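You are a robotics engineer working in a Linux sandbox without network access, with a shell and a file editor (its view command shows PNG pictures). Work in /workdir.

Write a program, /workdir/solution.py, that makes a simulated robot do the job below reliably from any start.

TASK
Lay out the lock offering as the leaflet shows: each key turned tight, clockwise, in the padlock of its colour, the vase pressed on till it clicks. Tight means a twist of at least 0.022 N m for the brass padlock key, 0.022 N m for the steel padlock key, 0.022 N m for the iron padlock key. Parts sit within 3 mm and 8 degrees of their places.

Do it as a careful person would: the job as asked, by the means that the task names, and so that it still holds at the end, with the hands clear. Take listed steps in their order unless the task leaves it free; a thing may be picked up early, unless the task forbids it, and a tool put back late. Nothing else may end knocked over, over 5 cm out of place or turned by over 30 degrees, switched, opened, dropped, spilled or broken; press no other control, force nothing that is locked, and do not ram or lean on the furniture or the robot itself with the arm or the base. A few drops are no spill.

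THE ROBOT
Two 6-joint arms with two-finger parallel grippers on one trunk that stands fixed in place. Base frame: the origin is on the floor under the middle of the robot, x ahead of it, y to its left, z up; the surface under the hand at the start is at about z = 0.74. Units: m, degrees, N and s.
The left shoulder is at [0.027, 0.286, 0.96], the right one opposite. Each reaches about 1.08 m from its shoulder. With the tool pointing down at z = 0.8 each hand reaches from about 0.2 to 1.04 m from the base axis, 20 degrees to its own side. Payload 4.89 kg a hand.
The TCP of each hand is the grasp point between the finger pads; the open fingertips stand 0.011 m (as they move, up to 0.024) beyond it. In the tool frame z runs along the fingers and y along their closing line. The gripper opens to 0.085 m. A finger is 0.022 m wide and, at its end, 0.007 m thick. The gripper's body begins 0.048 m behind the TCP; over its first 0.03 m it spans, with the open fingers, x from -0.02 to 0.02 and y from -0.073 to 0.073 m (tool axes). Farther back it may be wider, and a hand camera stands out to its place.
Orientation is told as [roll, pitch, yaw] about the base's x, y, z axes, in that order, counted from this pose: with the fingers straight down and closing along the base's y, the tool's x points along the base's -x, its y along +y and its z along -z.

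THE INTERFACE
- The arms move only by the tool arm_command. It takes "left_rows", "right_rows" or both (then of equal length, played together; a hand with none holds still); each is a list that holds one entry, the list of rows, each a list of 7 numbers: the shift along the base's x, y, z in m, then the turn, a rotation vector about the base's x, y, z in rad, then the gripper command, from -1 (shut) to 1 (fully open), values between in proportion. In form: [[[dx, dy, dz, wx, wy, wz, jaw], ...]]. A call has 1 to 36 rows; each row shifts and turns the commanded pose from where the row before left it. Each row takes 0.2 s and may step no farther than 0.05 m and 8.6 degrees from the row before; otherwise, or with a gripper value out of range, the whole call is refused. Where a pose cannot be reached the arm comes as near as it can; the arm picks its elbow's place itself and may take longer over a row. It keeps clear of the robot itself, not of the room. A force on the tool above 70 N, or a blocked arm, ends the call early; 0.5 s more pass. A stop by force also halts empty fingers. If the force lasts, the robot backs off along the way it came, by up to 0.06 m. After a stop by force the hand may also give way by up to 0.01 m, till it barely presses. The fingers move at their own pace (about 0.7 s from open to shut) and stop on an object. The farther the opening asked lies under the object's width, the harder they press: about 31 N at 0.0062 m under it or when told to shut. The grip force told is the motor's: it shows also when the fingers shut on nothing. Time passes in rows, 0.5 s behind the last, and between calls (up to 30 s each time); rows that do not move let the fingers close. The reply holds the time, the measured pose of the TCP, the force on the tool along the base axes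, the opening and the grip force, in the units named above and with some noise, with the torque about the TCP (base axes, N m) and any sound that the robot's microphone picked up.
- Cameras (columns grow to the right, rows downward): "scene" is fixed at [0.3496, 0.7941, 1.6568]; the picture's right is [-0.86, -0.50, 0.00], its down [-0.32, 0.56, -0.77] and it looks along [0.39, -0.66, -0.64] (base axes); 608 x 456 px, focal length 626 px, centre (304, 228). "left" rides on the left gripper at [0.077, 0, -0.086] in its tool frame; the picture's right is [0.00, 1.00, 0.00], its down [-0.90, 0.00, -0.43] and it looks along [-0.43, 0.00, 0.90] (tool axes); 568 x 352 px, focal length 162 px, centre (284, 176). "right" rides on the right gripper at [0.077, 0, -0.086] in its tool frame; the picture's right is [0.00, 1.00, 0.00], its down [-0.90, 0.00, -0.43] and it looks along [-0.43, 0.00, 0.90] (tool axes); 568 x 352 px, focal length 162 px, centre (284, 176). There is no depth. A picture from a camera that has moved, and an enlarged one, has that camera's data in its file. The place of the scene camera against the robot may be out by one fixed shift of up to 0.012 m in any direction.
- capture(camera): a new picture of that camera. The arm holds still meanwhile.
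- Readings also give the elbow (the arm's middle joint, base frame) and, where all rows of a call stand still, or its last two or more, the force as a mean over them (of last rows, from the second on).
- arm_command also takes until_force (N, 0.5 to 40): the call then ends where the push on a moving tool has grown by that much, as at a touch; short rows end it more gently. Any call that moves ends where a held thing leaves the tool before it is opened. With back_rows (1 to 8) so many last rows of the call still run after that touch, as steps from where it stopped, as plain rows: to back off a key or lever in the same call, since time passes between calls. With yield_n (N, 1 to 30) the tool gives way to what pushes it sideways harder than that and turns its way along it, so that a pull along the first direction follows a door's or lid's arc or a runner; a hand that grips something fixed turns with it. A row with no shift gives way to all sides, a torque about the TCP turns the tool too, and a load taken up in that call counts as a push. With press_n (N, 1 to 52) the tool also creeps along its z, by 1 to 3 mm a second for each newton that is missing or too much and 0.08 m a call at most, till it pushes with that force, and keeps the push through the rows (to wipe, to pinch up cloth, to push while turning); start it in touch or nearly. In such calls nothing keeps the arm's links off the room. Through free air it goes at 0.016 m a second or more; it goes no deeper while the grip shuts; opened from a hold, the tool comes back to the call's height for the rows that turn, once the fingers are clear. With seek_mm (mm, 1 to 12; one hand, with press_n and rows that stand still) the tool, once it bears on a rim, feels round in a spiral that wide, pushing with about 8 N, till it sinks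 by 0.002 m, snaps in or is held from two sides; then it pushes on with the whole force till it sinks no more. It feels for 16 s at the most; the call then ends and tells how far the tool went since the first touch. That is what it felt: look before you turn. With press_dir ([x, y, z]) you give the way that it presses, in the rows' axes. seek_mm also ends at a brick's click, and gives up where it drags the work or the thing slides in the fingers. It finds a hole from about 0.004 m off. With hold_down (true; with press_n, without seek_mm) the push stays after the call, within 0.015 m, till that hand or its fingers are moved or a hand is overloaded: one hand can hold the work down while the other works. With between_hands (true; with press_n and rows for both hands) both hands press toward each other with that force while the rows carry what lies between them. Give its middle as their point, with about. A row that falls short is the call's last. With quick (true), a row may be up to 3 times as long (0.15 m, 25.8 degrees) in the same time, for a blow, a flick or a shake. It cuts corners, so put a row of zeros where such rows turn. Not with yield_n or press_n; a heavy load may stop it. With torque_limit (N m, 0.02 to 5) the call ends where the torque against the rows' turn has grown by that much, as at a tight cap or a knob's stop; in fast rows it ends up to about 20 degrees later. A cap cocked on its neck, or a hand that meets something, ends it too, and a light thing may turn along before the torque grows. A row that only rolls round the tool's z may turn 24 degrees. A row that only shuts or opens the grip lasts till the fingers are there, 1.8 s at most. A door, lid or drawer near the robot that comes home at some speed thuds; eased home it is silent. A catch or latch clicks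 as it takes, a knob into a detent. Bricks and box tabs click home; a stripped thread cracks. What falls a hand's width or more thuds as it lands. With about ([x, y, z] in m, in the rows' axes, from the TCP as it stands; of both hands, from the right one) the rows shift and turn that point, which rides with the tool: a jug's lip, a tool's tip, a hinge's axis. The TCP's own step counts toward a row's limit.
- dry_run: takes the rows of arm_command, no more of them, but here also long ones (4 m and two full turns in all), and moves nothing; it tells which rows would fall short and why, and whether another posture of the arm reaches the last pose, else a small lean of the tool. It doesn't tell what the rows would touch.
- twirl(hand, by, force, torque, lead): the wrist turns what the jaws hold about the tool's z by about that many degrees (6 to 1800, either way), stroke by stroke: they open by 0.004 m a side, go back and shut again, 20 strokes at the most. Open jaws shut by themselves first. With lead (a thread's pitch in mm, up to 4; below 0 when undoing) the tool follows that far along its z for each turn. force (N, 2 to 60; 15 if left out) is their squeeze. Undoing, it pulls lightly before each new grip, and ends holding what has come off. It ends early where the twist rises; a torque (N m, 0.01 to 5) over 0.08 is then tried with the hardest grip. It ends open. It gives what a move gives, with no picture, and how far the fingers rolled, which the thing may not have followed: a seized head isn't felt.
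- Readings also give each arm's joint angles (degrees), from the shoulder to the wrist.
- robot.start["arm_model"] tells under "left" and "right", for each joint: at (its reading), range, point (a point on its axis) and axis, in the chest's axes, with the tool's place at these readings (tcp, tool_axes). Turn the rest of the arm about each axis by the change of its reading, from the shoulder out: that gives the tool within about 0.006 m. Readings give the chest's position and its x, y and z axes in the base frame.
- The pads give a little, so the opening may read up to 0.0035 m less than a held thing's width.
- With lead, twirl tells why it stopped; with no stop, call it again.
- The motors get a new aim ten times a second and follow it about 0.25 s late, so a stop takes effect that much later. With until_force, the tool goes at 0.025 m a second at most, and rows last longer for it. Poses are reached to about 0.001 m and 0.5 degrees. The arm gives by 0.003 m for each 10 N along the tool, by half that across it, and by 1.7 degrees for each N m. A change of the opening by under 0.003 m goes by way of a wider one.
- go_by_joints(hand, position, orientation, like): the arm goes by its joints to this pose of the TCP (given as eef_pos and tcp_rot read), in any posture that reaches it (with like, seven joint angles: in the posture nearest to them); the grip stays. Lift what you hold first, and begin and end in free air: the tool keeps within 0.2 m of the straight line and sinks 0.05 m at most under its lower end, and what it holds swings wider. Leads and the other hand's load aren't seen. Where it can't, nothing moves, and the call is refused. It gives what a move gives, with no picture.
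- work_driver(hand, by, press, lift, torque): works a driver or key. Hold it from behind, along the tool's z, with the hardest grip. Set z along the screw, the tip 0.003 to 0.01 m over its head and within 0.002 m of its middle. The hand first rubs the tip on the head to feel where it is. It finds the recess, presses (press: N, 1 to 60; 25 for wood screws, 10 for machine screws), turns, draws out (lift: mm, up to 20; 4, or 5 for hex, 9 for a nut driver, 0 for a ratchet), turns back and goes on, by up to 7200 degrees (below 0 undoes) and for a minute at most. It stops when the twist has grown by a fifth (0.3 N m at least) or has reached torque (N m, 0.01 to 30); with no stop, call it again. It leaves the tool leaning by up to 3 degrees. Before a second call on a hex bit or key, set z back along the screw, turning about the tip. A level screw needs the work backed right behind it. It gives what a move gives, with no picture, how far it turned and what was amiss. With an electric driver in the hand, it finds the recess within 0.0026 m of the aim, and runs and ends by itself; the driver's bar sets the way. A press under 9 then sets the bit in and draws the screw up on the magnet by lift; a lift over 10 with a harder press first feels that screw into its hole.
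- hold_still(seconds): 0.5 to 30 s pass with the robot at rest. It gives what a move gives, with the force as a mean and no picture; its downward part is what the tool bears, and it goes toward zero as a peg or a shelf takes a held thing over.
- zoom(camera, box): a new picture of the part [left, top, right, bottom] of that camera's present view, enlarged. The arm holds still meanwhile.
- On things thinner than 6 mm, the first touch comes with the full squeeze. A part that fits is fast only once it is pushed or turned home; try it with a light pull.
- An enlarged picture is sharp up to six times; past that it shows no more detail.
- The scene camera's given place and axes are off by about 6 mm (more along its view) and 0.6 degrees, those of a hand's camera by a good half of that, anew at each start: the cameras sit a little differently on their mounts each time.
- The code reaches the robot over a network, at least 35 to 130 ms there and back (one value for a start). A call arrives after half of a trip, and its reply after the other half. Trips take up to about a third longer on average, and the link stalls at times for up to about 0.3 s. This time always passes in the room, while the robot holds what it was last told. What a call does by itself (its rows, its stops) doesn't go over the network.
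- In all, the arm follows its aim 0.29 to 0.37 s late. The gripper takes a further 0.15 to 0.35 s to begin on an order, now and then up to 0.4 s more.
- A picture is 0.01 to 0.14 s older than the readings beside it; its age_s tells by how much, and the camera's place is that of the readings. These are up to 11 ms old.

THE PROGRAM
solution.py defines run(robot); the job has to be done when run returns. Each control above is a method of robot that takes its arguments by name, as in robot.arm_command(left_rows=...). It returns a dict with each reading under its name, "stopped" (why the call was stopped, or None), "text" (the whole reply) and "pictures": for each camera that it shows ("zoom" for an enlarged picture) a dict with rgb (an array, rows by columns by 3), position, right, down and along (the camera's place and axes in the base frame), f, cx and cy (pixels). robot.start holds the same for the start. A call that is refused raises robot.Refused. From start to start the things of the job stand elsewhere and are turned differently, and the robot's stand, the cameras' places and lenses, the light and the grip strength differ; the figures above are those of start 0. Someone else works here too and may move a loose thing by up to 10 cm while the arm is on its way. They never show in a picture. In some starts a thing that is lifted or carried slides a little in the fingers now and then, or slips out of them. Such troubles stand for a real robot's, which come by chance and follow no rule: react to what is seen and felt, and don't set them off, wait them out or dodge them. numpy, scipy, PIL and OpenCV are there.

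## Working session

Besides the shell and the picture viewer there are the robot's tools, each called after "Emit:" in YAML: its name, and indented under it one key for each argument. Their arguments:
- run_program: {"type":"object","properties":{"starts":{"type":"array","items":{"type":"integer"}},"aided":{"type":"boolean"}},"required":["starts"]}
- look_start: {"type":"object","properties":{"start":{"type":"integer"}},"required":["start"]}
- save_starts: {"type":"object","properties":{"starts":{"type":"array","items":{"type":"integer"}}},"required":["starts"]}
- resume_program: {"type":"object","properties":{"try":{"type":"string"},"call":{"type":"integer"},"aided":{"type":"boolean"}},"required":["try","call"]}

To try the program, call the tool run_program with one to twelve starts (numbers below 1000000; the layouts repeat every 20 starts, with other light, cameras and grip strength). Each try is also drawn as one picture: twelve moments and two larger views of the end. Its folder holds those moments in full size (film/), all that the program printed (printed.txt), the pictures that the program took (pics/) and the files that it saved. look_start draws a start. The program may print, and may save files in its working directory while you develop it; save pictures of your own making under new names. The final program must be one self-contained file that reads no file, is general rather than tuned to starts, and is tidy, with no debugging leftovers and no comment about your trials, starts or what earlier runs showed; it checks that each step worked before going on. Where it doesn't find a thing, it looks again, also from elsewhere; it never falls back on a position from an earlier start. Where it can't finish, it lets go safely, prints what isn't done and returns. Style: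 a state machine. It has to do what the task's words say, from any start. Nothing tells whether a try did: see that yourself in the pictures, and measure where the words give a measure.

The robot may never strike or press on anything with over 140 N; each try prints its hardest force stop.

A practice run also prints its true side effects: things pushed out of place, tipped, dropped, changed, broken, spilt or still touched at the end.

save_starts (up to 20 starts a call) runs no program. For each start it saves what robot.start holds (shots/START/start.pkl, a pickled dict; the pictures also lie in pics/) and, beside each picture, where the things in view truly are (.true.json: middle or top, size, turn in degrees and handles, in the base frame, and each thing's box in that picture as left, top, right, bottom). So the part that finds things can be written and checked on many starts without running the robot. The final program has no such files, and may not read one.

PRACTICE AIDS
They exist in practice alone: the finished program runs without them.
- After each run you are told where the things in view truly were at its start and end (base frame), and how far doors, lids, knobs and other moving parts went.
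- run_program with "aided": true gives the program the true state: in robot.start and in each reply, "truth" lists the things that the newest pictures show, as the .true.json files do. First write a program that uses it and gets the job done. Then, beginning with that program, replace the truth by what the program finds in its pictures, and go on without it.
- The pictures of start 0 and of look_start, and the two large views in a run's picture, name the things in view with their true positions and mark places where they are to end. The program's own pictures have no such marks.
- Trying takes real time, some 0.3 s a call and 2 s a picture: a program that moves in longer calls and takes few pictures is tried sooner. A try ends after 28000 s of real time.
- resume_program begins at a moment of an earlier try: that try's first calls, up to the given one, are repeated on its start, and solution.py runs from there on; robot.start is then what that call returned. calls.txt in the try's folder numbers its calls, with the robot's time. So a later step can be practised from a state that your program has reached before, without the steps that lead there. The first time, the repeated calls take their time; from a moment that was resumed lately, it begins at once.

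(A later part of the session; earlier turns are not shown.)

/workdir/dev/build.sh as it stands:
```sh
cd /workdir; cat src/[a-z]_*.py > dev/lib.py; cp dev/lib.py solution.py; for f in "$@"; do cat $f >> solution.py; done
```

```bash
cd /workdir; cat src/g_job.py | sed -n 1,360p
```

```text
# --------------------------------------------------------------------------- the job

STEPS = [(PADLOCK, METALS), (KEY, METALS), (CUP, FILLS), (VASE, ('',)), (ROSE, ('',))]
STILL_THERE = 0.36      # the share of its edges that shows a body where it was expected
MOST_SETBACKS, MOST_SEARCHES, MOST_STEPS = 6, 3, 400
KEY_TRAVEL = 180.0      # degrees from where a key goes in to its stop
KEY_TWIST = 0.06        # newton metres that show a key to be at its stop, well over the 0.022 asked
PUSHES = {PADLOCK: 4, KEY: 6, CUP: 4, VASE: 15, ROSE: 6}      # newtons that a part is seated with
# How far a seated part may seem to be off: sideways, upward, tilted and turned.
SEATED = {PADLOCK: (2.6, 2.2, 5, 20), KEY: (6, 2.2, 20, 180), CUP: (2.6, 2.2, 5, 180),
          VASE: (2.6, 2.2, 5, 180), ROSE: (6, 4.2, 20, 180)}
# Sets of views, each as the hand's yaw from its arm's heading, its lean, and the camera's distance.
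TWO_SIDES, OTHER_SIDES = [(-45, 0, 185), (45, 10, 185)], [(-115, 15, 200), (0, 25, 200), (115, 15, 200)]


class State(Enum):
    SURVEY = auto()
    CALIBRATE = auto()
    SEARCH = auto()
    CHOOSE = auto()
    PREPARE = auto()
    PICK = auto()
    BRING = auto()
    PUT = auto()
    VERIFY = auto()
    TIGHTEN = auto()
    STRAIGHTEN = auto()
    DRAG = auto()
    RECOVER = auto()
    REVIEW = auto()
    FINISH = auto()
    DONE = auto()


class Setback(Exception):
    """A step did not go as planned."""


def parking(side):
    return shift(450, SIDES[side] * 520, 1030) @ DOWN


def within_reach(side, pose):
    """The pose, drawn back toward the robot as far as the arm needs."""
    while reserve(side, pose) < 8 and pose[0, 3] > 400:
        pose = shift(-10) @ pose
    return pose


class Job:
    """The state machine; each state is the method of its name and returns the next state."""

    def __init__(self, robot):
        self.robot, self.world = robot, World()
        self.arms = {side: Arm(robot, side) for side in SIDES}
        self.arm = self.arms['left']
        self.part = self.plan = None
        self.grasp = None           # the tool's pose in the frame of the part that it holds
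        self.wide_views, self.calibrated = [], False
        self.tiles = []             # points still to look at for a part that is missing
        self.doubted = []           # bodies to look at again before going on
        self.setbacks, self.searches, self.trims, self.reviews = Counter(), Counter(), Counter(), 0

    def run(self):
        state = State.SURVEY
        for step in itertools.count():
            if step == MOST_STEPS:
                state = State.FINISH
            try:
                state = getattr(self, state.name.lower())()
            except (Setback, self.robot.Refused, ValueError) as trouble:
                name = self.part.name if self.part else 'the search'
                print(f'{name}, {state.name.lower()}: {trouble}')
                self.setbacks[name] += 1
                hopeless = self.setbacks[name] > MOST_SETBACKS + 3
                state = State.DONE if state is State.FINISH else State.FINISH if hopeless else State.RECOVER
            if state is State.DONE:
                return self.report()

    def report(self):
        undone = [f'{colour} {shape.name}'.strip() for shape, colours in STEPS for colour in colours
                  if not self.is_done(self.world.find(shape, colour))]
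        print('Not done: ' + ', '.join(undone) if undone else 'The lock offering is laid out.')

    @staticmethod
    def is_done(part):
        return bool(part and part.base and (part.fast or part.shape not in (KEY, VASE)))

    # ----- moving

    @property
    def load(self):
        """The held part in the tool's frame."""
        return None if self.grasp is None else Body(self.part.shape, inverse(self.grasp))

    @property
    def idle(self):
        return next(arm for arm in self.arms.values() if arm is not self.arm)

    def send_idle(self, target):
        """Move the idle arm, if there is a way; tells whether it is at the target."""
        if gap_between(self.idle.pose, target) > 20:
            self.idle.opening = FULL_OPENING
            self.idle.follow(route(self.world, self.idle, target, FULL_OPENING) or [])
        return gap_between(self.idle.pose, target) < 20

    def park_idle(self):
        if not self.send_idle(parking(self.idle.side)):
            raise Setback('the idle arm is in the way')

    def follow(self, poses, **options):
        """Move the working arm; tells whether a stop that was asked for came."""
        stopped = self.arm.follow(poses, **options)
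        if self.load:
            self.world.move(self.part, self.arm.pose @ self.load.pose)
            if self.arm.width < max(1.5, 0.7 * self.plan.hold.width):
                self.grasp = None
                raise Setback('it slipped out of the fingers')
        if stopped and not options:
            raise Setback(f'the arm stopped ({stopped})')
        return bool(stopped)

    def move(self, pose, step=25.0, **options):
        return self.follow(straight_way(self.arm.side, self.arm.pose, pose, step), **options)

    def settle(self, pose):
        """Go to a pose nearby and trim what the move leaves over."""
        for _ in range(5):
            if (gap_between(self.arm.pose, pose) < 0.45
                    and np.linalg.norm(rotation_between(self.arm.pose, pose)) < 0.6):
                break
            self.move(pose, 12)

    def try_travel(self, target, opening=FULL_OPENING):
        """Go over everything to a target, if there is a way."""
        if gap_between(self.arm.pose, target) > 80:
            self.park_idle()
        if not self.load:
            self.arm.opening = opening
        way = route(self.world, self.arm, target, self.arm.width if self.load else opening,
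                    self.load, [self.part, *self.world.riders(self.part)] if self.load else [])
        if way:
            self.follow(way)
            if gap_between(self.arm.pose, target) > 12:
                raise Setback('the arm fell short')
        return bool(way)

    def travel(self, target, opening=FULL_OPENING):
        if not self.try_travel(target, opening):
            raise Setback('there is no clear way')

    def rise(self):
        """Straight up, gently at first, till the hand and its load are over the loose parts."""
        start = self.arm.pose
        low = lowest(self.arm.side, start[None], self.arm.width, self.load)[0]
        height = self.world.ground(start[:3, 3]) + HOVER - low if self.world.dish else 0
        if height > 5:
            height = max(height, HOVER - 15)
            self.follow([shift(z=z) @ start for z in (2, 5, 10, 16, 24, 36, (36 + height) / 2, height)])

    def let_go(self):
        self.grasp = None
        self.arm.grip(max(self.plan.hold.opening, self.arm.width + 6))
        self.rise()

    # ----- looking

    def arm_for(self, point):
        """The working arm if it reaches a point with ease, else the nearer one."""
        distance = {side: np.linalg.norm((point - SHOULDER * [1, SIDES[side], 1])[:2]) for side in SIDES}
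        return self.arm.side if distance[self.arm.side] < 860 else min(distance, key=distance.get)

    def inspect(self, point, span, but=(), wishes=TWO_SIDES, side=None):
        """Close views of a point from several sides."""
        self.arm = self.arms[side or self.arm_for(point)]
        views = []
        for *wish, distance in wishes:
            poses = (pose for farther in (0, 70, 160) for pose in viewpoints(
                self.world, self.arm.side, point, distance + farther, wish, views, but)[:4])
            if any(self.try_travel(pose) for pose in poses):
                views.append(self.arm.look(point, span))
        if not views:
            raise Setback('there is no place to look from')
        return views

    def track(self, body, views, spread=LEVEL, tolerances=COARSE):
        """Refit a body near its last pose; tells whether it is still there."""
        others = self.world.bodies(body)
        fitted = fit(body, views, spread, others, tolerances)
        there = support(fitted, views, others) > STILL_THERE
        if there:
            self.world.move(body, fitted.pose)
        return there

    def look_across(self, point):
        """The idle hand's view of a point under the working hand, in a list that may be empty."""
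        side = self.idle.side
        pose = shift(point[0] - 40, point[1] + SIDES[side] * 360, self.world.table + 270) @ DOWN
        if not self.send_idle(within_reach(side, pose)):
            return []
        view = self.idle.look(point, 90)
        view.screens.append(Body(hand_shape(round(self.arm.width)), self.arm.pose))
        return [view]

    def track_load(self, view, doubtful=False):
        """Find how the part lies in the fingers now. The idle hand looks too if it seems to have slid,
        and always at the rose, whose round head can swivel any way between the pads."""
        part, axes, others = self.part, view.tool[:3, :3], self.world.bodies(self.part)
        swivels = part.shape is ROSE
        expected = Body(part.shape, self.arm.pose @ self.load.pose)
        views = [view]
        body = fit(expected, views, (1.0, 0.4, 1.0, 1.5, 4, 1.5), others, axes=axes)
        if swivels or doubtful or support(body, views, others) < 0.6:
            pinch, angles = carry(expected.pose, self.plan.hold.height * Z), range(-24, 25, 6)
            slides = [shift(z=-drop) @ turn_about(pinch, axes @ (x, y, 0))
                      for drop, x, y in itertools.product((0, 4, 8), angles if swivels else (0,), angles)]
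            guesses = [Body(part.shape, slide @ expected.pose) for slide in slides]
            slid = self.best_slide(body, guesses, views, axes)
            if swivels or doubtful or slid is not body:
                views += self.look_across(expected.middle)
                body = fit(expected, views, (1.0, 0.4, 1.0, 1.5, 4, 1.5), others, axes=axes)
                body = self.best_slide(body, guesses, views, axes)
        if support(body, views, others) > 0.3:
            part.pose, self.grasp = body.pose, inverse(body.pose) @ self.arm.pose

    def best_slide(self, body, guesses, views, axes):
        """The best fit from the guesses if it is clearly better than the body, else the body."""
        others = self.world.bodies(self.part)
        guesses = sorted(guesses, key=lambda guess: -merit(guess, views, others, 1.0))[:6]
        slid, _ = best_fit(guesses, views, (2, 1, 2, 5, 8, 3), others, tolerances=COARSE, axes=axes)
        margin = 0.05 * evidence(body, views, others)[1]
        return slid if merit(slid, views, others) > merit(body, views, others) + margin else body

    def identify(self, views, point, shapes, reach, but=()):
        """The body that the views show near a point, or None; in doubt, more views are added."""
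        body, score = recognise(self.world, views, point, shapes, reach, but)
        if GLIMPSED < score < SURE:
            views += self.inspect(body.middle, 100, but, OTHER_SIDES)
            body, score = recognise(self.world, views, body.middle, shapes, 25, but)
        return body if score > SEEN else None

    def look_wide(self, centre, offsets):
        """A wide view with each hand from each offset ahead of a centre."""
        views = []
        for side in sorted(SIDES, key=lambda side: side != self.arm.side):
            self.arm = self.arms[side]
            for ahead, aside, height in offsets:
                place = centre[0] + ahead, centre[1] + SIDES[side] * aside, self.world.table + height
                if self.try_travel(within_reach(side, shift(*place) @ DOWN)):
                    views.append(self.arm.capture())
        return views

    # ----- finding things

    def survey(self):
        """Find the board, the leaflet and the dish, and take wide views of the table."""
        world = self.world
        round_ = self.searches['table'] % 3
        self.searches['table'] += 1
        if not world.board:
            world.board = find_board(self.look_wide((610 + 90 * round_, 0), [(0, 200, 310)]), world.table)
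        if not world.board:
            raise Setback('the board is not in sight')
        offsets = [[(-125, 230, 310), (140, 230, 310)], [(-220, 120, 230), (10, 330, 230), (200, 330, 290)],
                   [(-230, 330, 280), (-30, 100, 290), (190, 130, 320)]][round_]
        views = self.wide_views = self.look_wide(world.board.pose[:3, 3], offsets)
        world.board.pose = (find_board(views, world.table) or world.board).pose
        world.leaflet = find_leaflet(views, world.board)
        world.wall = Body(WALL, shift(world.board.pose[0, 3] + WALL_BEHIND_BOARD, 0, world.table))
        self.locate_dish()
        return State.SEARCH if self.calibrated else State.CALIBRATE

    def locate_dish(self):
        world = self.world
        if self.calibrated and self.track(world.dish, self.inspect(world.dish.middle, 190, world.bodies())):
            return
        near = np.r_[(world.dish or world.board).pose[:2, 3], world.table + BOARD_HEIGHT]
        view = min(self.wide_views,
                   key=lambda view: np.linalg.norm(view.project(near) - view.size * (0.5, 0.3)))
        dish, score = find_dish(view, near, 140)
        if score < 0.3 - 0.01 * len(world.riders(world.dish)):
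            raise Setback('the dish is not in sight')
        if not world.dish:
            world.dish = dish
        elif world.riders(world.dish):
            world.move(world.dish, min((dish.pose @ turn(Z, third) for third in (0, 120, 240)),
                                       key=lambda pose: abs(wrap(yaw_of(pose) - yaw_of(world.dish.pose)))))
        else:
            world.dish.pose = dish.pose

    def calibrate(self):
        """Find how each camera sits on its hand, from views of the empty dish."""
        world = self.world
        wishes = [(0, -20, 330), (-100, 0, 200), (0, 20, 165), (100, 0, 200), (40, 20, 380)]
        for side in sorted(SIDES, key=lambda side: side != self.arm.side):
            views = self.inspect(world.dish.pose[:3, 3] + DISH_FLOOR * Z, 190, [world.dish], wishes, side)
            dish = world.dish
            for tolerances in ((5, 3.5, 2.5, 1.6), COARSE):
                dish = fit(dish, views, STANDING, (), tolerances, calibrate=True)
            if support(dish, views) < 0.45:
                self.arm.mount_error = IDENTITY
                raise Setback('the dish does not fit its pictures')
            world.dish.pose = dish_turn(dish, views[0]).pose
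        world.board = fit(world.board, self.wide_views, LEVEL, world.bodies(world.board), (3, 2, 1))
        world.leaflet = fit(world.leaflet, self.wide_views, LEVEL, (), (3, 2))
        self.calibrated = True
        return State.SEARCH

    def missing(self):
        return [shape for shape, colours in STEPS if len(self.world.all_of(shape)) < len(colours)]

    def add(self, body, views):
        part = Part(body.shape, body.pose)
        part.note_colour(views, self.world.bodies())
        self.world.parts.append(part)

    def search_rack(self):
        world = self.world
        slots = [Body(KEY, world.board.pose @ slot) for slot in RACK_SLOTS]
        views = self.inspect(slots[1].middle, 140, [world.board])
        self.track(world.board, views)
        for slot in RACK_SLOTS:
            key = Body(KEY, world.board.pose @ slot)
            if all(gap_between(key.pose, other.pose) > 20 for other in world.all_of(KEY)):
                key = fit(key, views, (8, 8, 0.3, 2, 2, 8), world.bodies(), COARSE)
                if support(key, views, world.bodies()) > 0.45:
                    self.add(key, views)

    def search(self):
        """Look closely at each spot that nothing known explains, then over the table tile by tile,
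        till all parts are found."""
        world = self.world
        if KEY in self.missing():
            self.search_rack()
        self.tiles = self.tiles or tiles_round(world, world.dish.middle)
        tried = []
        while self.missing() and self.tiles and len(tried) < 30:
            candidates = [(score - np.linalg.norm(point - self.arm.pose[:3, 3]) / 3000, point)
                          for view in self.wide_views for score, point in spots(world, view)
                          if all(np.linalg.norm((point - other)[:2]) > 22 for other in tried)]
            point = max(candidates, key=lambda entry: entry[0])[1] if candidates else self.tiles.pop(0)
            views = self.inspect(point, 125 if candidates else 150)
            body = self.identify(views, point, self.missing(), 32 if candidates else 45)
            tried.append(body.middle if body else point)
            if body:
                self.add(body, views)
        return State.CHOOSE

    def verify(self):
        """Look for the part round its last place, twice if need be; if it is gone, search anew."""
        world, part = self.world, self.part
        point = np.r_[part.middle[:2], min(part.middle[2], world.ground(part.middle) + 35)]
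        for wishes in (TWO_SIDES, OTHER_SIDES):
            views = self.inspect(point, 150, [part, *world.riders(part)], wishes)
            if world.dish_distance(point) < DISH_FLOOR_RADIUS and not self.track(world.dish, views):
                continue
            body = self.refind(part, views, point)
            if body:
                strayed = gap_between(body.pose, part.pose) > 15
                world.move(part, body.pose)
```

```bash
cd /workdir; cat src/g_job.py | sed -n 360,700p
```

```text
                world.move(part, body.pose)
                part.note_colour(views, world.bodies(part))
                if strayed:
                    self.doubt_others(views)
                return self.judge()
        print(f'{part.name}: not where it was')
        world.remove(part)
        self.tiles = tiles_round(world, point)
        return State.SURVEY

    def doubt_others(self, views):
        """Note the other parts that the views should show and do not; they may have been hit."""
        for other in self.world.parts:
            found, total = evidence(other, views, self.world.bodies(other), 0.8)
            if other is not self.part and total > 30 and found < STILL_THERE * total:
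                self.doubted.append(other)

    def refind(self, part, views, point):
        """The part as the views show it: at its last pose if that fits well, else anywhere near."""
        world, place = self.world, self.home(part)
        if place and place.base.shape is PADLOCK and self.near(part, place):
            self.track(place.base, views)
        others = world.bodies(part)
        turns = (IDENTITY, turn(Z, 180)) if part.shape is PADLOCK else (IDENTITY,)
        body, score = best_fit([Body(part.shape, part.pose @ other) for other in turns],
                               views, RESTING, others, tolerances=COARSE)
        if self.is_seated(part, body.pose) and score > (0.45 if part.shape is KEY else 0.5):
            return body
        if credit(body, views, others) < SURE:
            other = self.identify(views, point, [part.shape], 45, [part])
            body = fit(body, views, RESTING, others)
            if other and merit(other, views, others) > merit(body, views, others):
                return other
            if credit(body, views, others) < (GLIMPSED if self.is_seated(part, body.pose) else SEEN):
                return other
        return body if self.is_seated(part, body.pose) else settled(world, body, views, others)

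    # ----- deciding

    def home(self, part):
        """The part's place in the offering; None while what it goes on is not there."""
        world = self.world
        if part.shape is KEY:
            place = Place(shift(z=PADLOCK_HEIGHT - KEY_DEPTH), world.find(PADLOCK, part.colour), KEY_DEPTH)
        elif part.shape is ROSE:
            place = Place(shift(z=ROSE_SEAT), world.find(VASE), 23)
        elif part.shape is VASE:
            return Place(shift(z=VASE_SEAT), world.dish, 9.5)
        else:
            return Place(seat_frame(part.colour), world.dish, 7) if part.colour else None
        return place if self.is_done(place.base) else None

    def choose(self):
        """Take up the first thing in the leaflet's order that is not done."""
        world = self.world
        self.part = None
        while self.doubted:
            body = self.doubted.pop()
            if body in world.parts:
                self.part = body
                return State.VERIFY
            if body in (world.dish, world.board):
                return State.SURVEY
        for shape, colours in STEPS:
            if shape in self.missing() and self.searches[shape.name] < MOST_SEARCHES:
                self.searches[shape.name] += 1
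                return State.SURVEY
            world.name_colours(shape, colours)
            waiting = [part for part in world.all_of(shape) if not self.is_done(part)
                       and self.home(part) and self.setbacks[part.name] < MOST_SETBACKS]
            if waiting:
                self.part = min(waiting, key=lambda part: (not part.base, self.setbacks[part.name] // 2))
                if not self.part.base and self.is_seated(self.part, self.part.pose):
                    return State.VERIFY
                return State.TIGHTEN if shape is KEY and self.part.base else State.PREPARE
        return State.REVIEW

    def misfit(self, part, pose):
        """How far the part at a pose is from its place: sideways, upward, tilted and turned."""
        offset = inverse(self.home(part).pose) @ pose
        turned = wrap(yaw_of(offset), 360 / part.shape.symmetry) if part.shape.symmetry < 24 else 0.0
        mark = {ROSE: ROSE_HEAD * Z, KEY: BOW_HEIGHT * Z}.get(part.shape, part.shape.middle)
        miss = carry(offset, mark) - mark
        return np.linalg.norm(miss[:2]), miss[2], tilt_of(offset), turned

    def is_seated(self, part, pose):
        return bool(self.home(part)) and np.all(np.abs(self.misfit(part, pose)) < SEATED[part.shape])

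    @staticmethod
    def near(body, place):
        return np.linalg.norm((body.middle - carry(place.pose, body.shape.middle))[:2]) < 6

    def judge(self):
        """Decide from the part's measured pose whether it is seated, and what it needs next."""
        part, place = self.part, self.home(self.part)
        locked_in = place and part.turned > 20 and self.near(part, place)
        if not locked_in and not self.is_seated(part, part.pose):
            part.base, part.turned, part.fast = None, 0.0, False
            return State.CHOOSE
        aside, above, tilt, turned = self.misfit(part, part.pose)
        part.base = place.base
        if part.shape in (KEY, ROSE):
            part.pose = place.pose @ turn(Z, yaw_of(inverse(place.pose) @ part.pose))
        print(f'{part.name}: {aside:.1f} mm off, {above:.1f} mm up, tilted {tilt:.1f}, turned {turned:.1f}')
        if part.shape is KEY:
            part.turned += wrap(-turned - part.turned, 180)
            part.fast &= part.turned > KEY_TRAVEL - 8
            if part.fast:
                self.part = part.base
                return self.judge()
        if part.shape is PADLOCK and (abs(turned) > 3 or aside > 1.9) and self.trims[part.name] < 3:
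            self.trims[part.name] += 1
            return State.STRAIGHTEN
        return State.CHOOSE

    def prepare(self):
        """Plan the way to the part's place, or first to a rest from which that can be reached."""
        world, part = self.world, self.part
        colour_known = part.shades or part.shape is not CUP
        direct = plan_transfer(world, part, [self.home(part)]) if colour_known else None
        tipped = tilt_of(part.pose) > 45 and part.shape is not ROSE
        awkward = not direct or (tipped or direct.hold.cost > SPARE_COST) and self.setbacks[part.name] < 4
        self.plan = (plan_rest(world, part) if awkward else None) or direct or plan_drag(world, part)
        if not self.plan:
            raise Setback('no grasp on it is clear')
        if self.plan is not direct:
            self.setbacks[part.name] += 0.5
        return State.DRAG if self.plan.hold is FINGERTIP else State.PICK

    # ----- handling

    def reach_for(self, out):
        """Come over the part, look at it once more, and go to the planned grasp by way of out."""
        part, plan = self.part, self.plan
        planned = part.pose @ plan.grasp
        self.arm = self.arms[plan.side]
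        self.travel(shift(*out + HOVER * Z) @ planned, plan.hold.opening)
        marker = part.base if part.shape is KEY and part.base else part
        if not self.track(marker, [self.arm.look(marker.middle, 85)]) and not out.any():
            raise Setback('it is not where it was')
        tool = part.pose @ plan.grasp
        if gap_between(tool, planned) > 5:
            raise Setback('it has moved')
        part.failed_grasps.append(tool)
        for offset in [out + 30 * Z, out, 1.5 * Z] if out.any() else [30 * Z]:
            if self.move(shift(*offset) @ tool, 6, until_force=6):
                raise Setback('something is in the way')
        self.settle(shift(*offset) @ tool)
        sink = 2.5 * plan.hold.flat
        touched = self.move(shift(z=-sink) @ tool, 3.5, until_force=4)
        if touched and (self.arm.pose - tool)[2, 3] > sink - 0.5:
            raise Setback('the fingers met something')
        self.settle(shift(z=(self.arm.pose - tool)[2, 3] + 0.7) @ tool if sink else tool)

    def take_hold(self):
        self.reach_for(way_out(self.world, self.part))
        self.arm.grip(0)
        if not max(1.5, self.plan.hold.width - 4.2) < self.arm.width < self.plan.hold.width + 3:
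            raise Setback(f'the fingers closed to {self.arm.width:.1f} mm')
        self.part.failed_grasps.pop()

    def pick(self):
        part = self.part
        self.take_hold()
        self.grasp = inverse(part.pose) @ self.arm.pose
        part.base, part.fast = None, False
        out = way_out(self.world, part)
        if out.any():
            self.move(shift(*out) @ self.arm.pose, 4)
        self.rise()
        return State.BRING

    def drag(self):
        """Draw the part out of its corner under a fingertip."""
        part, step = self.part, (self.plan.place.pose - self.part.pose)[:3, 3]
        self.reach_for(step)
        self.move(shift(z=-8) @ self.arm.pose, 1, until_force=3)
        way = straight_way(self.arm.side, self.arm.pose, shift(*step) @ self.arm.pose, 2)
        self.follow(way, press_n=4, press_dir=[0, 0, -1])
        self.world.move(part, shift(*step) @ part.pose)
        self.rise()
        return State.VERIFY

    def bring(self):
        """Carry the part over its place, and look at both."""
        place = self.plan.place
        for _ in range(3):
            plan = plan_release(self.world, self.part, self.plan, self.grasp, [place])
            if not plan:
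                raise Setback('it cannot be put there as it lies in the fingers')
            self.grasp = plan.grasp
            self.travel(shift(z=HOVER) @ place.pose @ self.grasp)
            self.track_load(self.arm.look(self.part.middle, 80))
            span = 90 if place.base in self.world.parts else 170
            if place.base and not self.track(place.base, [self.arm.look(place.pose[:3, 3], span)]):
                self.doubted.append(place.base)
                raise Setback(f'the {place.base.shape.name} is not where it was')
            if gap_between(self.arm.pose, shift(z=HOVER) @ place.pose @ self.grasp) < 6:
                break
        return State.PUT

    def lower(self, attempt):
        """Line the part up just over its place and let it down; tells how far above it stays."""
        part, place = self.part, self.plan.place
        over = shift(z=place.entry + 4)
        if self.move(over @ place.pose @ self.grasp, 6, until_force=5):
            return np.inf
        view = self.arm.look((part.middle + place.pose[:3, 3]) / 2, 95)
        self.track_load(view, doubtful=attempt > 0)
        if np.linalg.norm(rotation_between(part.pose, place.pose)) > 5 and not np.isfinite(
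                grasp_costs(self.world, self.arm.side, part, place.pose, self.grasp[None], self.plan.hold)):
            raise Setback('it has swivelled in the fingers')
        if place.base:
            self.track(place.base, [view], (0.3, 0.3, 0.1, 0.1, 0.1, 0.5), FINE)
        seat = place.pose @ self.grasp
        self.settle(over @ seat)
        push = PUSHES[part.shape] if place.base else 3
        self.move(shift(z=-push / 3 - 1) @ seat, 1.5, until_force=push)
        if attempt > 1 and place.entry and (self.arm.pose - seat)[2, 3] > 2:
            self.follow([], rest=4, press_n=max(push, 6), seek_mm=4, press_dir=[0, 0, -1])
        return (self.arm.pose - seat)[2, 3]

    def put(self):
        part, place = self.part, self.plan.place
        pressing = part.shape is VASE and place.base is self.world.dish
        self.arm.sounds.clear()
        for attempt in range(4):
            above = self.lower(attempt)
            clicked = any('snap' in sound or 'click' in sound for sound in self.arm.sounds)
            if clicked if pressing else above < (0.38 * place.entry or 8):
                break
            self.follow([shift(z=z) @ self.arm.pose for z in (2, 5, 9)])
        else:
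            raise Setback(f'it stays {above:.1f} mm above its place')
        part.fast = pressing
        self.let_go()
        self.world.move(part, place.pose)
        return State.VERIFY

    def tighten(self):
        """One stroke of the key, clockwise; near the end in small steps, till the twist is there."""
        key = self.part
        self.plan = plan_stroke(self.world, key, max(30.0, KEY_TRAVEL + 18 - key.turned), self.arm.side)
        if not self.plan:
            raise Setback('no grasp on it is clear')
        self.take_hold()
        self.move(shift(z=-1.2) @ self.arm.pose, 0.6, until_force=3)
        start, swing = self.arm.pose, self.plan.swing
        axle = carry(start @ inverse(self.plan.grasp), (0, 0, BOW_HEIGHT))

        def swung():
            return swing / 2 + wrap(-yaw_of(self.arm.pose @ inverse(start)) - swing / 2)

        free = float(np.clip(KEY_TRAVEL - 10 - key.turned, 0, swing))
        angles = np.r_[np.arange(free, 0, -5.0)[::-1], np.arange(free + 0.8, swing, 0.8)]
        self.follow([turn_about(axle, Z, -angle) @ start for angle in angles], rest=0, torque_limit=0.08)
        twist = self.arm.twist(axle)
        for _ in range(40):
            if twist > KEY_TWIST or swung() > swing - 1:
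                break
            self.follow([turn_about(axle, Z, -0.5) @ self.arm.pose])
            twist = self.arm.twist(axle)
        key.pose = turn_about(axle, Z, -swung()) @ key.pose
        key.turned, key.fast = key.turned + swung(), twist > KEY_TWIST
        print(f'{key.name}: turned by {swung():.0f} degrees, to a twist of {twist:.3f} N m')
        self.setbacks[key.name] += 0.5
        self.let_go()
        return State.VERIFY

    def straighten(self):
        """Set a padlock that its key has dragged round back in line with its seat."""
        part, place = self.part, self.home(self.part)
        self.plan = plan_transfer(self.world, part, [place])
        if not self.plan:
            return State.CHOOSE
        self.take_hold()
        start, end = self.arm.pose, place.pose @ inverse(part.pose) @ self.arm.pose
        self.follow(straight_way(self.arm.side, start, shift(z=0.5) @ end, 0.5, 1.5))
        self.world.move(part, place.pose)
        self.let_go()
        return State.VERIFY

    def recover(self):
        """After a setback: put down what is held, get clear, and look again."""
        world, part = self.world, self.part
        if self.load:
            self.rise()
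            spots = free_spots(world, part)
            upright = [place for spot in spots for place in upright_places(world, part, spot)]
            lying = [place for spot in spots for place in lying_places(part.shape, spot)]
            plan = (plan_release(world, part, self.plan, self.grasp, upright)
                    or plan_release(world, part, self.plan, self.grasp, lying))
            if plan and self.setbacks[part.name] <= MOST_SETBACKS + 1:
                self.plan = plan
                return State.BRING
        self.get_clear()
        if part and 3 <= self.setbacks[part.name] < 4:
            self.doubted += [other for other in world.parts if other is not part and not other.fast
                             and gap_between(other.pose, part.pose) < 110]
        return State.VERIFY if part else State.SURVEY

    def get_clear(self):
        """Set down what is held where the hand is, open the fingers and rise."""
        if self.load:
            self.move(shift(z=self.world.table - self.arm.pose[2, 3]) @ self.arm.pose, 3, until_force=3)
        if self.arm.opening == 0:
            self.let_go()
        self.rise()

    # ----- ending

    def review(self):
        """Look over the whole dish, and go back to whatever does not seem to be in its place."""
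        world = self.world
        self.reviews += 1
        if self.reviews > 3:
            return State.FINISH
        views = self.inspect(world.dish.pose[:3, 3] + 40 * Z, 190, world.bodies(),
                             [(-70, 5, 200), (0, -10, 200), (70, 5, 200)])
        if not self.track(world.dish, views):
            return State.SURVEY
        for part in world.riders(world.dish):
            if part.fast:
                continue
            seen = fit(part, views, STANDING, world.bodies(part), COARSE)
            turned = part.shape.symmetry < 24 and abs(yaw_of(seen.pose @ inverse(part.pose))) > 4
            moved = gap_between(seen.pose, part.pose) > (5 if part.shape is ROSE else 2)
            if turned or moved or support(seen, views, world.bodies(part)) < STILL_THERE:
                self.doubted.append(part)
        return State.CHOOSE if self.doubted else State.FINISH

    def finish(self):
        self.get_clear()
        self.park_idle()
        self.travel(parking(self.arm.side))
        return State.DONE


def run(robot):
    Job(robot).run()
```

```bash
cd /workdir; cat runs/029_start164/printed.txt | cut -c1-200 | head -70; echo ------; cat runs/029_start165/printed.txt | cut -c1-200 | head -50
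```

```text
steel padlock: 0.6 mm off, -0.5 mm up, tilted 0.4, turned 0.2
brass padlock: 0.9 mm off, -0.7 mm up, tilted 1.9, turned -0.8
iron padlock: 0.5 mm off, -0.3 mm up, tilted 0.5, turned 0.2
steel key: 0.1 mm off, 0.6 mm up, tilted 1.4, turned 0.7
steel key: turned by 190 degrees, to a twist of 0.107 N m
steel key: 0.3 mm off, 0.4 mm up, tilted 1.3, turned 0.4
steel padlock: 0.7 mm off, -0.5 mm up, tilted 0.4, turned -6.9
steel padlock: 0.6 mm off, -0.8 mm up, tilted 0.2, turned -0.1
brass key: 0.5 mm off, 0.2 mm up, tilted 2.1, turned -0.2
brass key: turned by 144 degrees, to a twist of 0.015 N m
brass key: 0.5 mm off, 0.1 mm up, tilted 2.5, turned 38.2
brass key: turned by 42 degrees, to a twist of 0.062 N m
brass key: 0.4 mm off, 0.0 mm up, tilted 2.0, turned -0.4
brass padlock: 0.9 mm off, -0.8 mm up, tilted 1.6, turned -5.8
brass padlock: 0.5 mm off, -1.0 mm up, tilted 1.9, turned 3.1
brass padlock: 0.8 mm off, -0.7 mm up, tilted 1.7, turned 0.1
iron key: 0.6 mm off, 0.5 mm up, tilted 2.8, turned 1.9
iron key: turned by 189 degrees, to a twist of 0.125 N m
iron key: 0.1 mm off, 0.3 mm up, tilted 1.8, turned 1.1
iron padlock: 0.6 mm off, -0.5 mm up, tilted 0.4, turned -6.0
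iron padlock: 0.7 mm off, -0.5 mm up, tilted 0.7, turned 0.9
kumkum cup, pick: the fingers met something
kumkum cup, pick: the fingers met something
rice cup: 0.7 mm off, -0.9 mm up, tilted 0.9, turned 0.0
turmeric cup, pick: the fingers met something
turmeric cup, pick: the fingers met something
kumkum cup: 0.6 mm off, -0.7 mm up, tilted 0.7, turned 0.0
turmeric cup, pick: the fingers met something
vase: 0.3 mm off, -0.5 mm up, tilted 0.3, turned 0.0
rose: 0.6 mm off, -0.2 mm up, tilted 4.9, turned 0.0
Not done: turmeric cup
------
iron padlock: 0.6 mm off, -0.5 mm up, tilted 0.6, turned 0.1
steel padlock: 0.7 mm off, -0.2 mm up, tilted 0.2, turned -0.8
brass padlock, bring: it slipped out of the fingers
brass padlock, pick: it slipped out of the fingers
brass padlock, pick: it slipped out of the fingers
steel key: 0.1 mm off, 0.7 mm up, tilted 1.9, turned -0.8
steel key: turned by 187 degrees, to a twist of 0.085 N m
steel key: 0.1 mm off, 0.5 mm up, tilted 1.9, turned -0.8
steel padlock: 0.7 mm off, -0.7 mm up, tilted 0.3, turned -6.7
steel padlock: 0.6 mm off, -0.3 mm up, tilted 1.0, turned 0.6
iron key: 0.1 mm off, 0.3 mm up, tilted 1.8, turned 1.0
iron key: turned by 187 degrees, to a twist of 0.082 N m
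iron key: 0.4 mm off, -0.6 mm up, tilted 0.2, turned 2.5
iron padlock: 0.6 mm off, -0.4 mm up, tilted 0.4, turned -6.2
iron padlock: 0.6 mm off, -0.6 mm up, tilted 0.5, turned 0.6
rice cup: 1.0 mm off, 0.2 mm up, tilted 1.3, turned 0.0
turmeric cup: 0.8 mm off, -0.5 mm up, tilted 2.2, turned 0.0
kumkum cup: 0.7 mm off, -0.4 mm up, tilted 1.0, turned 0.0
vase: 0.2 mm off, -0.4 mm up, tilted 0.5, turned 0.0
rose: 1.5 mm off, 0.5 mm up, tilted 5.8, turned 0.0
Not done: brass padlock, brass key
```

```bash
cd /workdir; cp solution.py dev/clean_029.py; sh dev/build.sh dev/spy.py; cat src/f_plan.py
```

```text
# --------------------------------------------------------------------------- planning

HOVER = 70.0        # the height over a place from which the hand goes straight down
LEAST_ROOM = 1.2    # the smallest gap that the hand leaves to anything
MOST_LEAN = 68.0
SPARE_COST = 4.0    # of a hold that is used only where no good one is clear


@dataclass(frozen=True)
class Hold:
    """A way to take a shape between the pads: the height of the gripped place on its axis, how far
    the fingertips reach beyond that, its width there, and the opening to come and go with."""
    height: float
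    depth: float
    width: float
    opening: float
    cost: float = 0.0
    aside: float = 0.0          # of the gripped place from the pads' middle line
    pitch: float = 0.0          # the tool's lean from the axis that shows the shape best
    spins: tuple = (0,)         # the closing directions that differ on the shape
    slant: float = 0.0          # of the closing line from square to the shape's axis
    flat: bool = False          # the fingertips feel their way down to what the part lies on


def spare_holds(height, width, depth=4, aside=6, **options):
    """Shallow holds, also with the pads' corners, for a part that lies badly."""
    cost = SPARE_COST + 1 / depth
    return [Hold(height, depth, width, width + 7, cost + 0.3 * abs(side), side * aside, **options)
            for side in (0, -1, 1)]


FINGERTIP = Hold(0, 0, 0, 0)
ALL_ROUND = tuple(range(0, 360, 15))
KEY_BY_FACES = Hold(BOW_HEIGHT, 9, 4, 15, cost=1.0)
KEY_BY_RIM = Hold(BOW_HEIGHT, 12, 24.6, 31.5, pitch=15, spins=(90,))
HOLDS = {
    PADLOCK: [Hold(13, 4.5, 40, 48.5, spins=ALL_ROUND), Hold(14.5, 4, 40, 48, 1.2, spins=ALL_ROUND),
              *spare_holds(9, 40, spins=ALL_ROUND), *spare_holds(3.5, 40, spins=ALL_ROUND)],
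    KEY: [KEY_BY_RIM, Hold(BOW_HEIGHT, 7, 24.6, 31.5, 0.6, pitch=15, spins=(90,)), KEY_BY_FACES,
          *spare_holds(BOW_HEIGHT, 4), *spare_holds(BOW_HEIGHT, 24.6, spins=(90,)),
          *spare_holds(BOW_HEIGHT, 24.6, 1.5, 9.5, spins=(90,), flat=True),
          *spare_holds(BOW_HEIGHT, 24.6, 1.4, 9.5, spins=(90,), slant=30, flat=True),
          *spare_holds(23.1, 46.2, 1.3, 8, spins=(90,), slant=90, flat=True),
          *spare_holds(11, 5.4, 1.2, 0, spins=(60, 75, 90, 105, 120), flat=True)[:1],
          *spare_holds(3.5, 14.4, 1.1, 9, spins=(90,), flat=True)],
    CUP: [Hold(23, 12, 29.6, 38), Hold(23, 7, 29.6, 38, 0.4), Hold(23, 4, 29.6, 37, 1.0),
          Hold(23, 5, 29.6, 37, 1.5, 5), Hold(23, 5, 29.6, 37, 1.5, -5), *spare_holds(8, 27)],
    VASE: [Hold(23, 8, 21, 30), Hold(23, 4, 21, 30, 0.8),
           Hold(23, 4, 21, 30, 1.2, 5), Hold(23, 4, 21, 30, 1.2, -5),
           *spare_holds(5, 22), *spare_holds(20.5, 41, spins=(90,), slant=90)],
    ROSE: [Hold(43, 12, 35.6, 48, pitch=15), Hold(42, 6, 35.6, 47, 0.6, pitch=15),
           Hold(38, 4, 35.6, 47, 1.5), *spare_holds(44, 35.6), *spare_holds(10, 5)],
}


@dataclass
class Place:
    """Where a part may be put: a seat in the frame of a base, or on the table if there is none.
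    Coming down, the part meets the base at entry above the seat."""
    seat: np.ndarray
    base: Body = None
    entry: float = 0.0

    @property
    def pose(self):
        return self.base.pose @ self.seat if self.base else self.seat


@dataclass
class Plan:
    """An arm, a hold, the tool's pose in the part's frame, and where the part is to go."""
    cost: float
    side: str
    hold: Hold
    grasp: np.ndarray
    place: Place = None
    swing: float = 0.0


def room(world, points, radii, obstacles):
    """The least gap, up to 15, from each row of balls to the table and the obstacles."""
    radii = np.broadcast_to(radii, points.shape[:-1])
    gaps = points[..., 2] - world.table - radii
    rows, columns = np.indices(gaps.shape).reshape(2, -1)
    points, radii = points.reshape(-1, 3), radii.ravel()
    for body in obstacles:
        skin = body.skin
        near = np.arange(len(points))
        for axis in (2, 1, 0):
            low, high = skin[:, axis].min() - 15, skin[:, axis].max() + 15
            along = points[near, axis]
            near = near[(along + radii[near] > low) & (along - radii[near] < high)]
        if len(near):
            at = rows[near], columns[near]
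            gaps[at] = np.minimum(gaps[at], body.distance(points[near]) - radii[near])
    return gaps.min(axis=-1).clip(None, 15)


def arm_balls(side, tools, opening, load=None):
    """The hand, the wrist and a body held in the tool frame, as balls for each tool pose."""
    balls = hand_balls(round(opening))
    if load:
        balls = np.vstack([balls, np.insert(load.skin[::3], 3, 1.0, axis=1)])
    points = np.einsum('nij,mj->nmi', tools[:, :3, :3], balls[:, :3]) + tools[:, None, :3, 3]
    return np.concatenate([points, posture(side, tools)[3]], axis=1), np.r_[balls[:, 3], 62, 62, 62]


def lowest(side, tools, opening, load=None):
    points, radii = arm_balls(side, tools, opening, load)
    return np.min(points[..., 2] - radii, axis=1)


@lru_cache(maxsize=None)
def grasps_of(shape, hold):
    """Tool poses in the shape's frame, in rows of those that are alike to it, and each row's cost."""
    kinds = list(itertools.product(np.arange(-180, 180, 7.5), hold.spins))
    place = shift(z=hold.height) @ turn(Y, hold.slant)
    reach = shift(hold.aside, 0, hold.depth - fingertip(hold.width))
    grasps = np.array([place @ tool_turn(spin, pitch) @ reach for pitch, spin in kinds])
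    costs = np.array([hold.cost + min(abs(pitch - hold.pitch), 20) / 15 for pitch, _ in kinds])
    return shape.like_turns @ grasps[:, None], costs


def way_out(world, body):
    """The shift that takes a body beside the dish from under the rim; none if it is free."""
    beside = body.middle[2] < world.ground(body.middle, DISH_RADIUS + 60) - 3
    depth = DISH_RADIUS + 3 - world.dish_distance(body.skin).min()
    if not beside or depth < 0:
        return np.zeros(3)
    return (depth + 8) * unit((body.middle - world.dish.middle) * (1, 1, 0)) + 3 * Z


def way_costs(world, side, tools, out, hold, others, body=None):
    """What each tool pose costs; infinite unless the hand can come down at out from it,
    go there open past the body, and shut."""
    lean = angle_between(tools[:, :3, 2], -Z)
    spare = np.minimum(reserve(side, tools), reserve(side, shift(*out + HOVER * Z) @ tools))
    gaps = np.where((lean < MOST_LEAN) & (spare > 6), 15.0, -np.inf)
    offsets = [share * out for share in (0, 0.33, 0.67) if out.any()]
    offsets += [out + lift * Z for lift in (0, 8, 20, 40, HOVER)]
    stages = [(offset, hold.opening, [*others, body] if body else others) for offset in offsets]
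    for offset, opening, obstacles in [(np.zeros(3), hold.width, others), *stages]:
        clear = gaps > LEAST_ROOM
        if clear.any():
            balls = arm_balls(side, shift(*offset + 2 * hold.flat * Z) @ tools[clear], opening)
            gaps[clear] = np.minimum(gaps[clear], room(world, *balls, obstacles))
    costs = (lean / 30) ** 2 + ((30 - spare).clip(0) / 24) ** 2 + (3.2 - gaps).clip(0)
    return np.where(gaps > LEAST_ROOM, costs, np.inf)


def grasp_costs(world, side, part, pose, grasps, hold):
    """What each grasp of the part at a pose costs."""
    body, tools = Body(part.shape, pose), pose @ grasps.reshape(-1, 4, 4)
    costs = way_costs(world, side, tools, way_out(world, body), hold, world.bodies(part), body)
    return costs.reshape(grasps.shape[:-2])


def cheapest(plans):
    return min((plan for plan in plans if np.isfinite(plan.cost)), key=lambda plan: plan.cost, default=None)


def plan_transfer(world, part, places):
    """The best way to take the part from where it is to one of the places, or None."""
    plans = []
    for hold, side in itertools.product(HOLDS[part.shape], SIDES):
        if any(plan.cost < hold.cost for plan in plans):
            continue
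        grasps, costs = grasps_of(part.shape, hold)
        taking = grasp_costs(world, side, part, part.pose, grasps, hold)
        for tool in part.failed_grasps:
            if gap_between(tool, part.pose) < 60:
                turns = (inverse(tool) @ part.pose @ grasps)[..., :3, :3]
                taking += 2 * (np.trace(turns, axis1=-2, axis2=-1) > 2.8)
        usable = np.isfinite(taking.min(axis=1))
        grasps, costs, taking = grasps[usable], costs[usable], taking[usable]
        for place in places if usable.any() else ():
            leaving = grasp_costs(world, side, part, place.pose, grasps, hold)
            totals = costs + taking.min(axis=1) + leaving.min(axis=1)
            row = np.argmin(totals)
            plans.append(Plan(totals[row], side, hold, grasps[row, np.argmin(taking[row])], place))
    return cheapest(plans)


def plan_release(world, part, plan, grasp, places):
    """The best place, and the best of the like turns, to put down a part that is held by grasp."""
    grasps = part.shape.like_turns @ grasp
    plans = []
    for place in places:
        costs = grasp_costs(world, plan.side, part, place.pose, grasps, plan.hold)
        costs += [np.linalg.norm(rotation_between(part.pose @ grasp, place.pose @ other)) / 300
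                  for other in grasps]
        plans.append(Plan(costs.min(), plan.side, plan.hold, grasps[np.argmin(costs)], place))
    return cheapest(plans)


def plan_stroke(world, key, wanted, active):
    """The grasp with which the key is best turned clockwise, by as much of wanted as can be."""
    plans = []
    for side, hold in itertools.product(SIDES, (KEY_BY_FACES, KEY_BY_RIM)):
        grasps = grasps_of(KEY, hold)[0].reshape(-1, 4, 4)
        grasps = grasps[angle_between(grasps[:, :3, 2], -Z) < 40]
        worst = np.zeros(len(grasps))
        for swing in np.linspace(0, wanted, int(wanted / 9) + 2):
            turned = key.pose @ turn(Z, -swing)
            worst = np.maximum(worst, grasp_costs(world, side, key, turned, grasps, hold))
            grasps, worst = grasps[np.isfinite(worst)], worst[np.isfinite(worst)]
            if not len(grasps):
                break
            if swing == wanted or 20 < swing < wanted - 45:
                cost = worst.min() + 2.5 * (hold is KEY_BY_RIM) + 0.3 * (side != active)
                cost += (swing < wanted) * (1 + 3 * (1 - swing / wanted))
                plans.append(Plan(cost, side, hold, grasps[np.argmin(worst)], swing=swing))
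    return cheapest(plans)


def free_spots(world, part):
    """Level points with room all round that both arms reach well, best first and well apart."""
    x, y = np.meshgrid(np.arange(430, 800, 15.0), np.arange(-330, 331, 15.0))
    points = np.c_[x.ravel(), y.ravel(), np.zeros(x.size)]
    points[:, 2] = world.ground(points)
    points = points[(np.abs(world.board_inset(points)) > 50) & world.on_table(points)]
    on_board = carry(inverse(world.board.pose), points)
    gaps = [world.dish_distance(points) - DISH_RADIUS, world.leaflet.distance(points)]
    gaps += [solid.distance(on_board) for solid in BOARD.solids[1:]]
    gaps += [np.linalg.norm((points - other.middle)[:, :2], axis=1) - 25
             for other in world.parts if other is not part]
    free = np.min(gaps, axis=0)
    scores = free.clip(None, 110) - 0.15 * np.linalg.norm(points[:, :2] - (560, 0), axis=1)
    found = []
    for index in np.argsort(-scores):
        if free[index] > 45 and all(np.linalg.norm(points[index] - other) > 120 for other in found):
            found.append(points[index])
    return found[:3]


def resting_places(shape, spot, rest, headings=12):
    """A shape turned by rest and set on the level, its middle over a spot, in so many headings."""
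    pose = shift(*-carry(rest, shape.middle)[:2], -carry(rest, shape.skin)[:, 2].min()) @ rest
    return [Place(shift(*spot) @ turn(Z, 360 * k / headings) @ pose) for k in range(headings)]


def lying_places(shape, spot):
    return resting_places(shape, spot, shape.lying)


def upright_places(world, part, spot):
    """Where the part can be left standing: at a spot on the table, or, a key, in the rack."""
    if part.shape is not KEY:
        return resting_places(part.shape, spot, IDENTITY, 1 if part.shape.symmetry > 2 else 12)
    others = [other for other in world.parts if other is not part]
    places = [Place(slot, world.board, 14) for slot in RACK_SLOTS]
    return [place for place in places if room(world, carry(place.pose, [[20 * Z]]), 0.0, others) > 8]


def handy_places(world, part, spot):
    """The ways to lay the part at a spot from which it can be stood up in one move."""
    upright, start, handy = upright_places(world, part, spot)[::3], part.pose, []
    for place in lying_places(part.shape, spot):
        part.pose = place.pose
        handy += [place] if plan_transfer(world, part, upright) else []
    part.pose = start
    return handy


def rest_choices(world, part):
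    """Sets of places at free spots that make the part easier to place, best first: stood up, laid
    so that it can be stood up next, left level to settle on its side, or just brought there."""
    spots = free_spots(world, part)
    yield from (upright_places(world, part, spot) for spot in spots)
    yield from (handy_places(world, part, spot) for spot in spots)
    for spot in spots[:1]:
        if tilt_of(part.pose) > 135:
            yield resting_places(part.shape, spot, turn(X, 90))
        if np.linalg.norm((part.middle - spot)[:2]) > 40:
            yield resting_places(part.shape, spot, part.pose)


def plan_rest(world, part):
    plans = (plan_transfer(world, part, places) for places in rest_choices(world, part) if places)
    return next(filter(None, plans), None)


def plan_drag(world, part):
    """A way to draw a part toward more room with the shut fingers' tip on top of it, or None."""
    others, bulk = world.bodies(part), bulk_of(part)
    tips = np.array([tool_turn(yaw, lean) @ shift(-10 * np.sign(lean), 0, -fingertip(0))
                     for yaw in range(0, 360, 15) for lean in (-40, -25, 0, 12, 25, 40, 55)])
    for length, moving, touched in ((28, part, bulk), (28, part, part), (12, bulk, bulk)):
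        top = touched.skin[touched.skin[:, 2] > touched.skin[:, 2].max() - 2.5]
        plans = []
        for step in length * ring(1, 0, np.pi / 8)[:-1]:
            sweep = moving.skin + 3 * Z + np.linspace(0, 1, 6)[:, None, None] * step
            gaps = room(world, sweep, 0.0, others)
            free = room(world, (part.middle + step + np.outer((30, 50), Z))[None], 22.0, others)[0]
            touch = 0.7 * top[np.argmax(top @ step)] + 0.3 * top.mean(axis=0)
            tools = shift(*touch[:2], top[:, 2].max() + 3) @ tips
            for side in SIDES if gaps.min() > min(1, gaps[0]) - 1 else ():
                costs = way_costs(world, side, tools, step, FINGERTIP, others)
                grasp = inverse(part.pose) @ tools[np.argmin(costs)]
                place = Place(shift(*step) @ part.pose)
                plans.append(Plan(costs.min() - free / 3, side, FINGERTIP, grasp, place))
        if cheapest(plans):
            return cheapest(plans)
    return None


def route(world, arm, target, opening, load=None, but=()):
    """Poses that take the hand to a target over and round everything, or None."""
    obstacles = world.bodies(*but)
    ends = np.array([arm.pose, target])
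    needed = min(12, room(world, *arm_balls(arm.side, ends, opening, load), obstacles).min() - 2)
    floor = min(world.table + 58, lowest(arm.side, ends, opening, load).min() - 2)
    for height, back in itertools.product((0, 170, 230, 310), (0, 60, 160)):
        corners = [shift(-back, 0, max(0, world.table + height - end[2, 3])) @ end for end in ends]
        stops = [arm.pose, *corners, target]
        way = [pose for a, b in zip(stops, stops[1:]) if not np.allclose(a, b)
               for pose in [a, *straight_way(arm.side, a, b, 30 if load else 42)]][1:] or [target]
        poses = np.array(way)
        if (reserve(arm.side, poses).min() > min(0, reserve(arm.side, ends).min() - 1)
                and lowest(arm.side, poses, opening, load).min() > floor
                and room(world, *arm_balls(arm.side, poses, opening, load), obstacles).min() > needed):
            return way
    return None


def viewpoints(world, side, point, distance, wish, earlier=(), but=()):
    """Tool poses from which the camera sees a point between the open fingers, best first: near the
    wished yaw (from the arm's heading) and lean, and from another side than the earlier views."""
    yaws, leans = (grid.ravel() for grid in np.meshgrid(np.arange(-165, 180, 15), np.arange(-30, 41, 10)))
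    target = CAMERA_MOUNT[:3, 3] + distance * np.array([-0.342, 0, 0.94])
    poses = shift(*point) @ np.array(list(map(tool_turn, yaws, leans))) @ shift(*-target)
    usable = (reserve(side, poses) > 6) & (lowest(side, poses, FULL_OPENING) > world.table + 66)
    usable &= room(world, *arm_balls(side, poses, FULL_OPENING), world.bodies()) > 12
    eyes = (poses @ CAMERA_MOUNT)[:, :3, 3]
    heading = posture(side, shift(*point) @ DOWN)[2]
    costs = np.abs(wrap(yaws - heading - wish[0])) + 2.0 * np.abs(leans - wish[1])
    for view in earlier:
        costs += 6 * (34 - angle_between(eyes - point, view.eye - point)).clip(0)
    sight = point + unit(eyes - point)[:, None] * np.arange(24, 150, 4)[:, None]
    gaps = room(world, sight, 0.0, world.bodies(*but))
    costs += 12 * (12 - gaps).clip(0) + 200 * (gaps < 2)
    return poses[usable][np.argsort(costs[usable])]
```

Emit:
run_program:
  starts: [164,165]
  aided: true

```text
start 164: the program ran to its end; ended at 1317 s after 727 calls; force stops 0; side effects: none; picture: runs/030_start164/film.png
truly, at the start (base frame, m): copper lock dish middle [0.8, 0.069, 0.769], turned -90.0 degrees; brass padlock middle [0.861, 0.35, 0.755], turned -48.0 degrees; steel padlock middle [0.702, 0.297, 0.758], turned -50.0 degrees; iron padlock middle [0.586, 0.062, 0.749], turned 176.0 degrees; kumkum cup middle [0.955, -0.194, 0.754], turned 112.0 degrees; turmeric cup middle [0.734, -0.234, 0.754], turned -6.0 degrees; rice cup middle [0.563, -0.234, 0.754], turned 150.0 degrees; pink rose middle [0.672, -0.117, 0.775], turned 88.0 degrees; brass padlock key middle [0.891, -0.126, 0.775], turned -90.0 degrees; steel padlock key middle [0.891, -0.171, 0.775], turned -90.0 degrees; iron padlock key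 middle [0.891, -0.081, 0.775], turned -90.0 degrees; brass bud vase middle [0.787, -0.256, 0.761], turned 131.0 degrees; blue felt board middle [0.8, 0.069, 0.754], turned -90.0 degrees
truly, at the end (base frame, m): copper lock dish middle [0.799, 0.069, 0.769], turned -90.0 degrees; brass padlock middle [0.856, 0.069, 0.776], turned 0.0 degrees; steel padlock middle [0.771, 0.118, 0.776], turned 120.0 degrees; iron padlock middle [0.77, 0.021, 0.776], turned -119.0 degrees; kumkum cup middle [0.831, 0.123, 0.781], turned 78.0 degrees; turmeric cup middle [0.831, 0.015, 0.781], turned -46.0 degrees; rice cup middle [0.735, 0.07, 0.781], turned 150.0 degrees; pink rose middle [0.798, 0.069, 0.817], turned 42.0 degrees; brass padlock key middle [0.846, 0.069, 0.795], turned -180.0 degrees; steel padlock key middle [0.776, 0.11, 0.795], turned 120.0 degrees; iron padlock key middle [0.775, 0.029, 0.795], turned 61.0 degrees; brass bud vase middle [0.799, 0.069, 0.792], turned 131.0 degrees
The lock offering is laid out. calls 726 t 1317 cpu 64

start 165: the program ran to its end; ended at 1067 s after 597 calls; force stops 0; side effects: none; picture: runs/030_start165/film.png
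truly, at the start (base frame, m): copper lock dish middle [0.74, -0.078, 0.769], turned -90.0 degrees; brass padlock middle [0.531, 0.05, 0.749], turned 115.0 degrees; steel padlock middle [0.743, 0.15, 0.758], turned -131.0 degrees; iron padlock middle [0.663, 0.156, 0.758], turned -121.0 degrees; kumkum cup middle [0.668, -0.28, 0.763], turned -175.0 degrees; turmeric cup middle [0.56, -0.239, 0.754], turned -164.0 degrees; rice cup middle [0.658, -0.379, 0.754], turned -152.0 degrees; pink rose middle [0.54, -0.101, 0.766], turned 153.0 degrees; brass padlock key middle [0.833, -0.273, 0.775], turned -90.0 degrees; steel padlock key middle [0.833, -0.318, 0.775], turned -90.0 degrees; iron padlock key middle [0.833, -0.228, 0.775], turned -90.0 degrees; brass bud vase middle [0.809, -0.397, 0.761], turned -8.0 degrees; blue felt board middle [0.74, -0.078, 0.754], turned -90.0 degrees
truly, at the end (base frame, m): copper lock dish middle [0.74, -0.078, 0.769], turned -90.0 degrees; brass padlock middle [0.797, -0.078, 0.776], turned 1.0 degrees; steel padlock middle [0.711, -0.029, 0.776], turned 121.0 degrees; iron padlock middle [0.712, -0.128, 0.776], turned -119.0 degrees; kumkum cup middle [0.771, -0.024, 0.781], turned -175.0 degrees; turmeric cup middle [0.772, -0.133, 0.781], turned -166.0 degrees; rice cup middle [0.677, -0.078, 0.781], turned -153.0 degrees; pink rose middle [0.739, -0.078, 0.817], turned 134.0 degrees; brass padlock key middle [0.787, -0.079, 0.795], turned -178.0 degrees; steel padlock key middle [0.716, -0.038, 0.795], turned 121.0 degrees; iron padlock key middle [0.717, -0.119, 0.795], turned 60.0 degrees; brass bud vase middle [0.74, -0.078, 0.792], turned -8.0 degrees
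The lock offering is laid out. calls 596 t 1067 cpu 49
```

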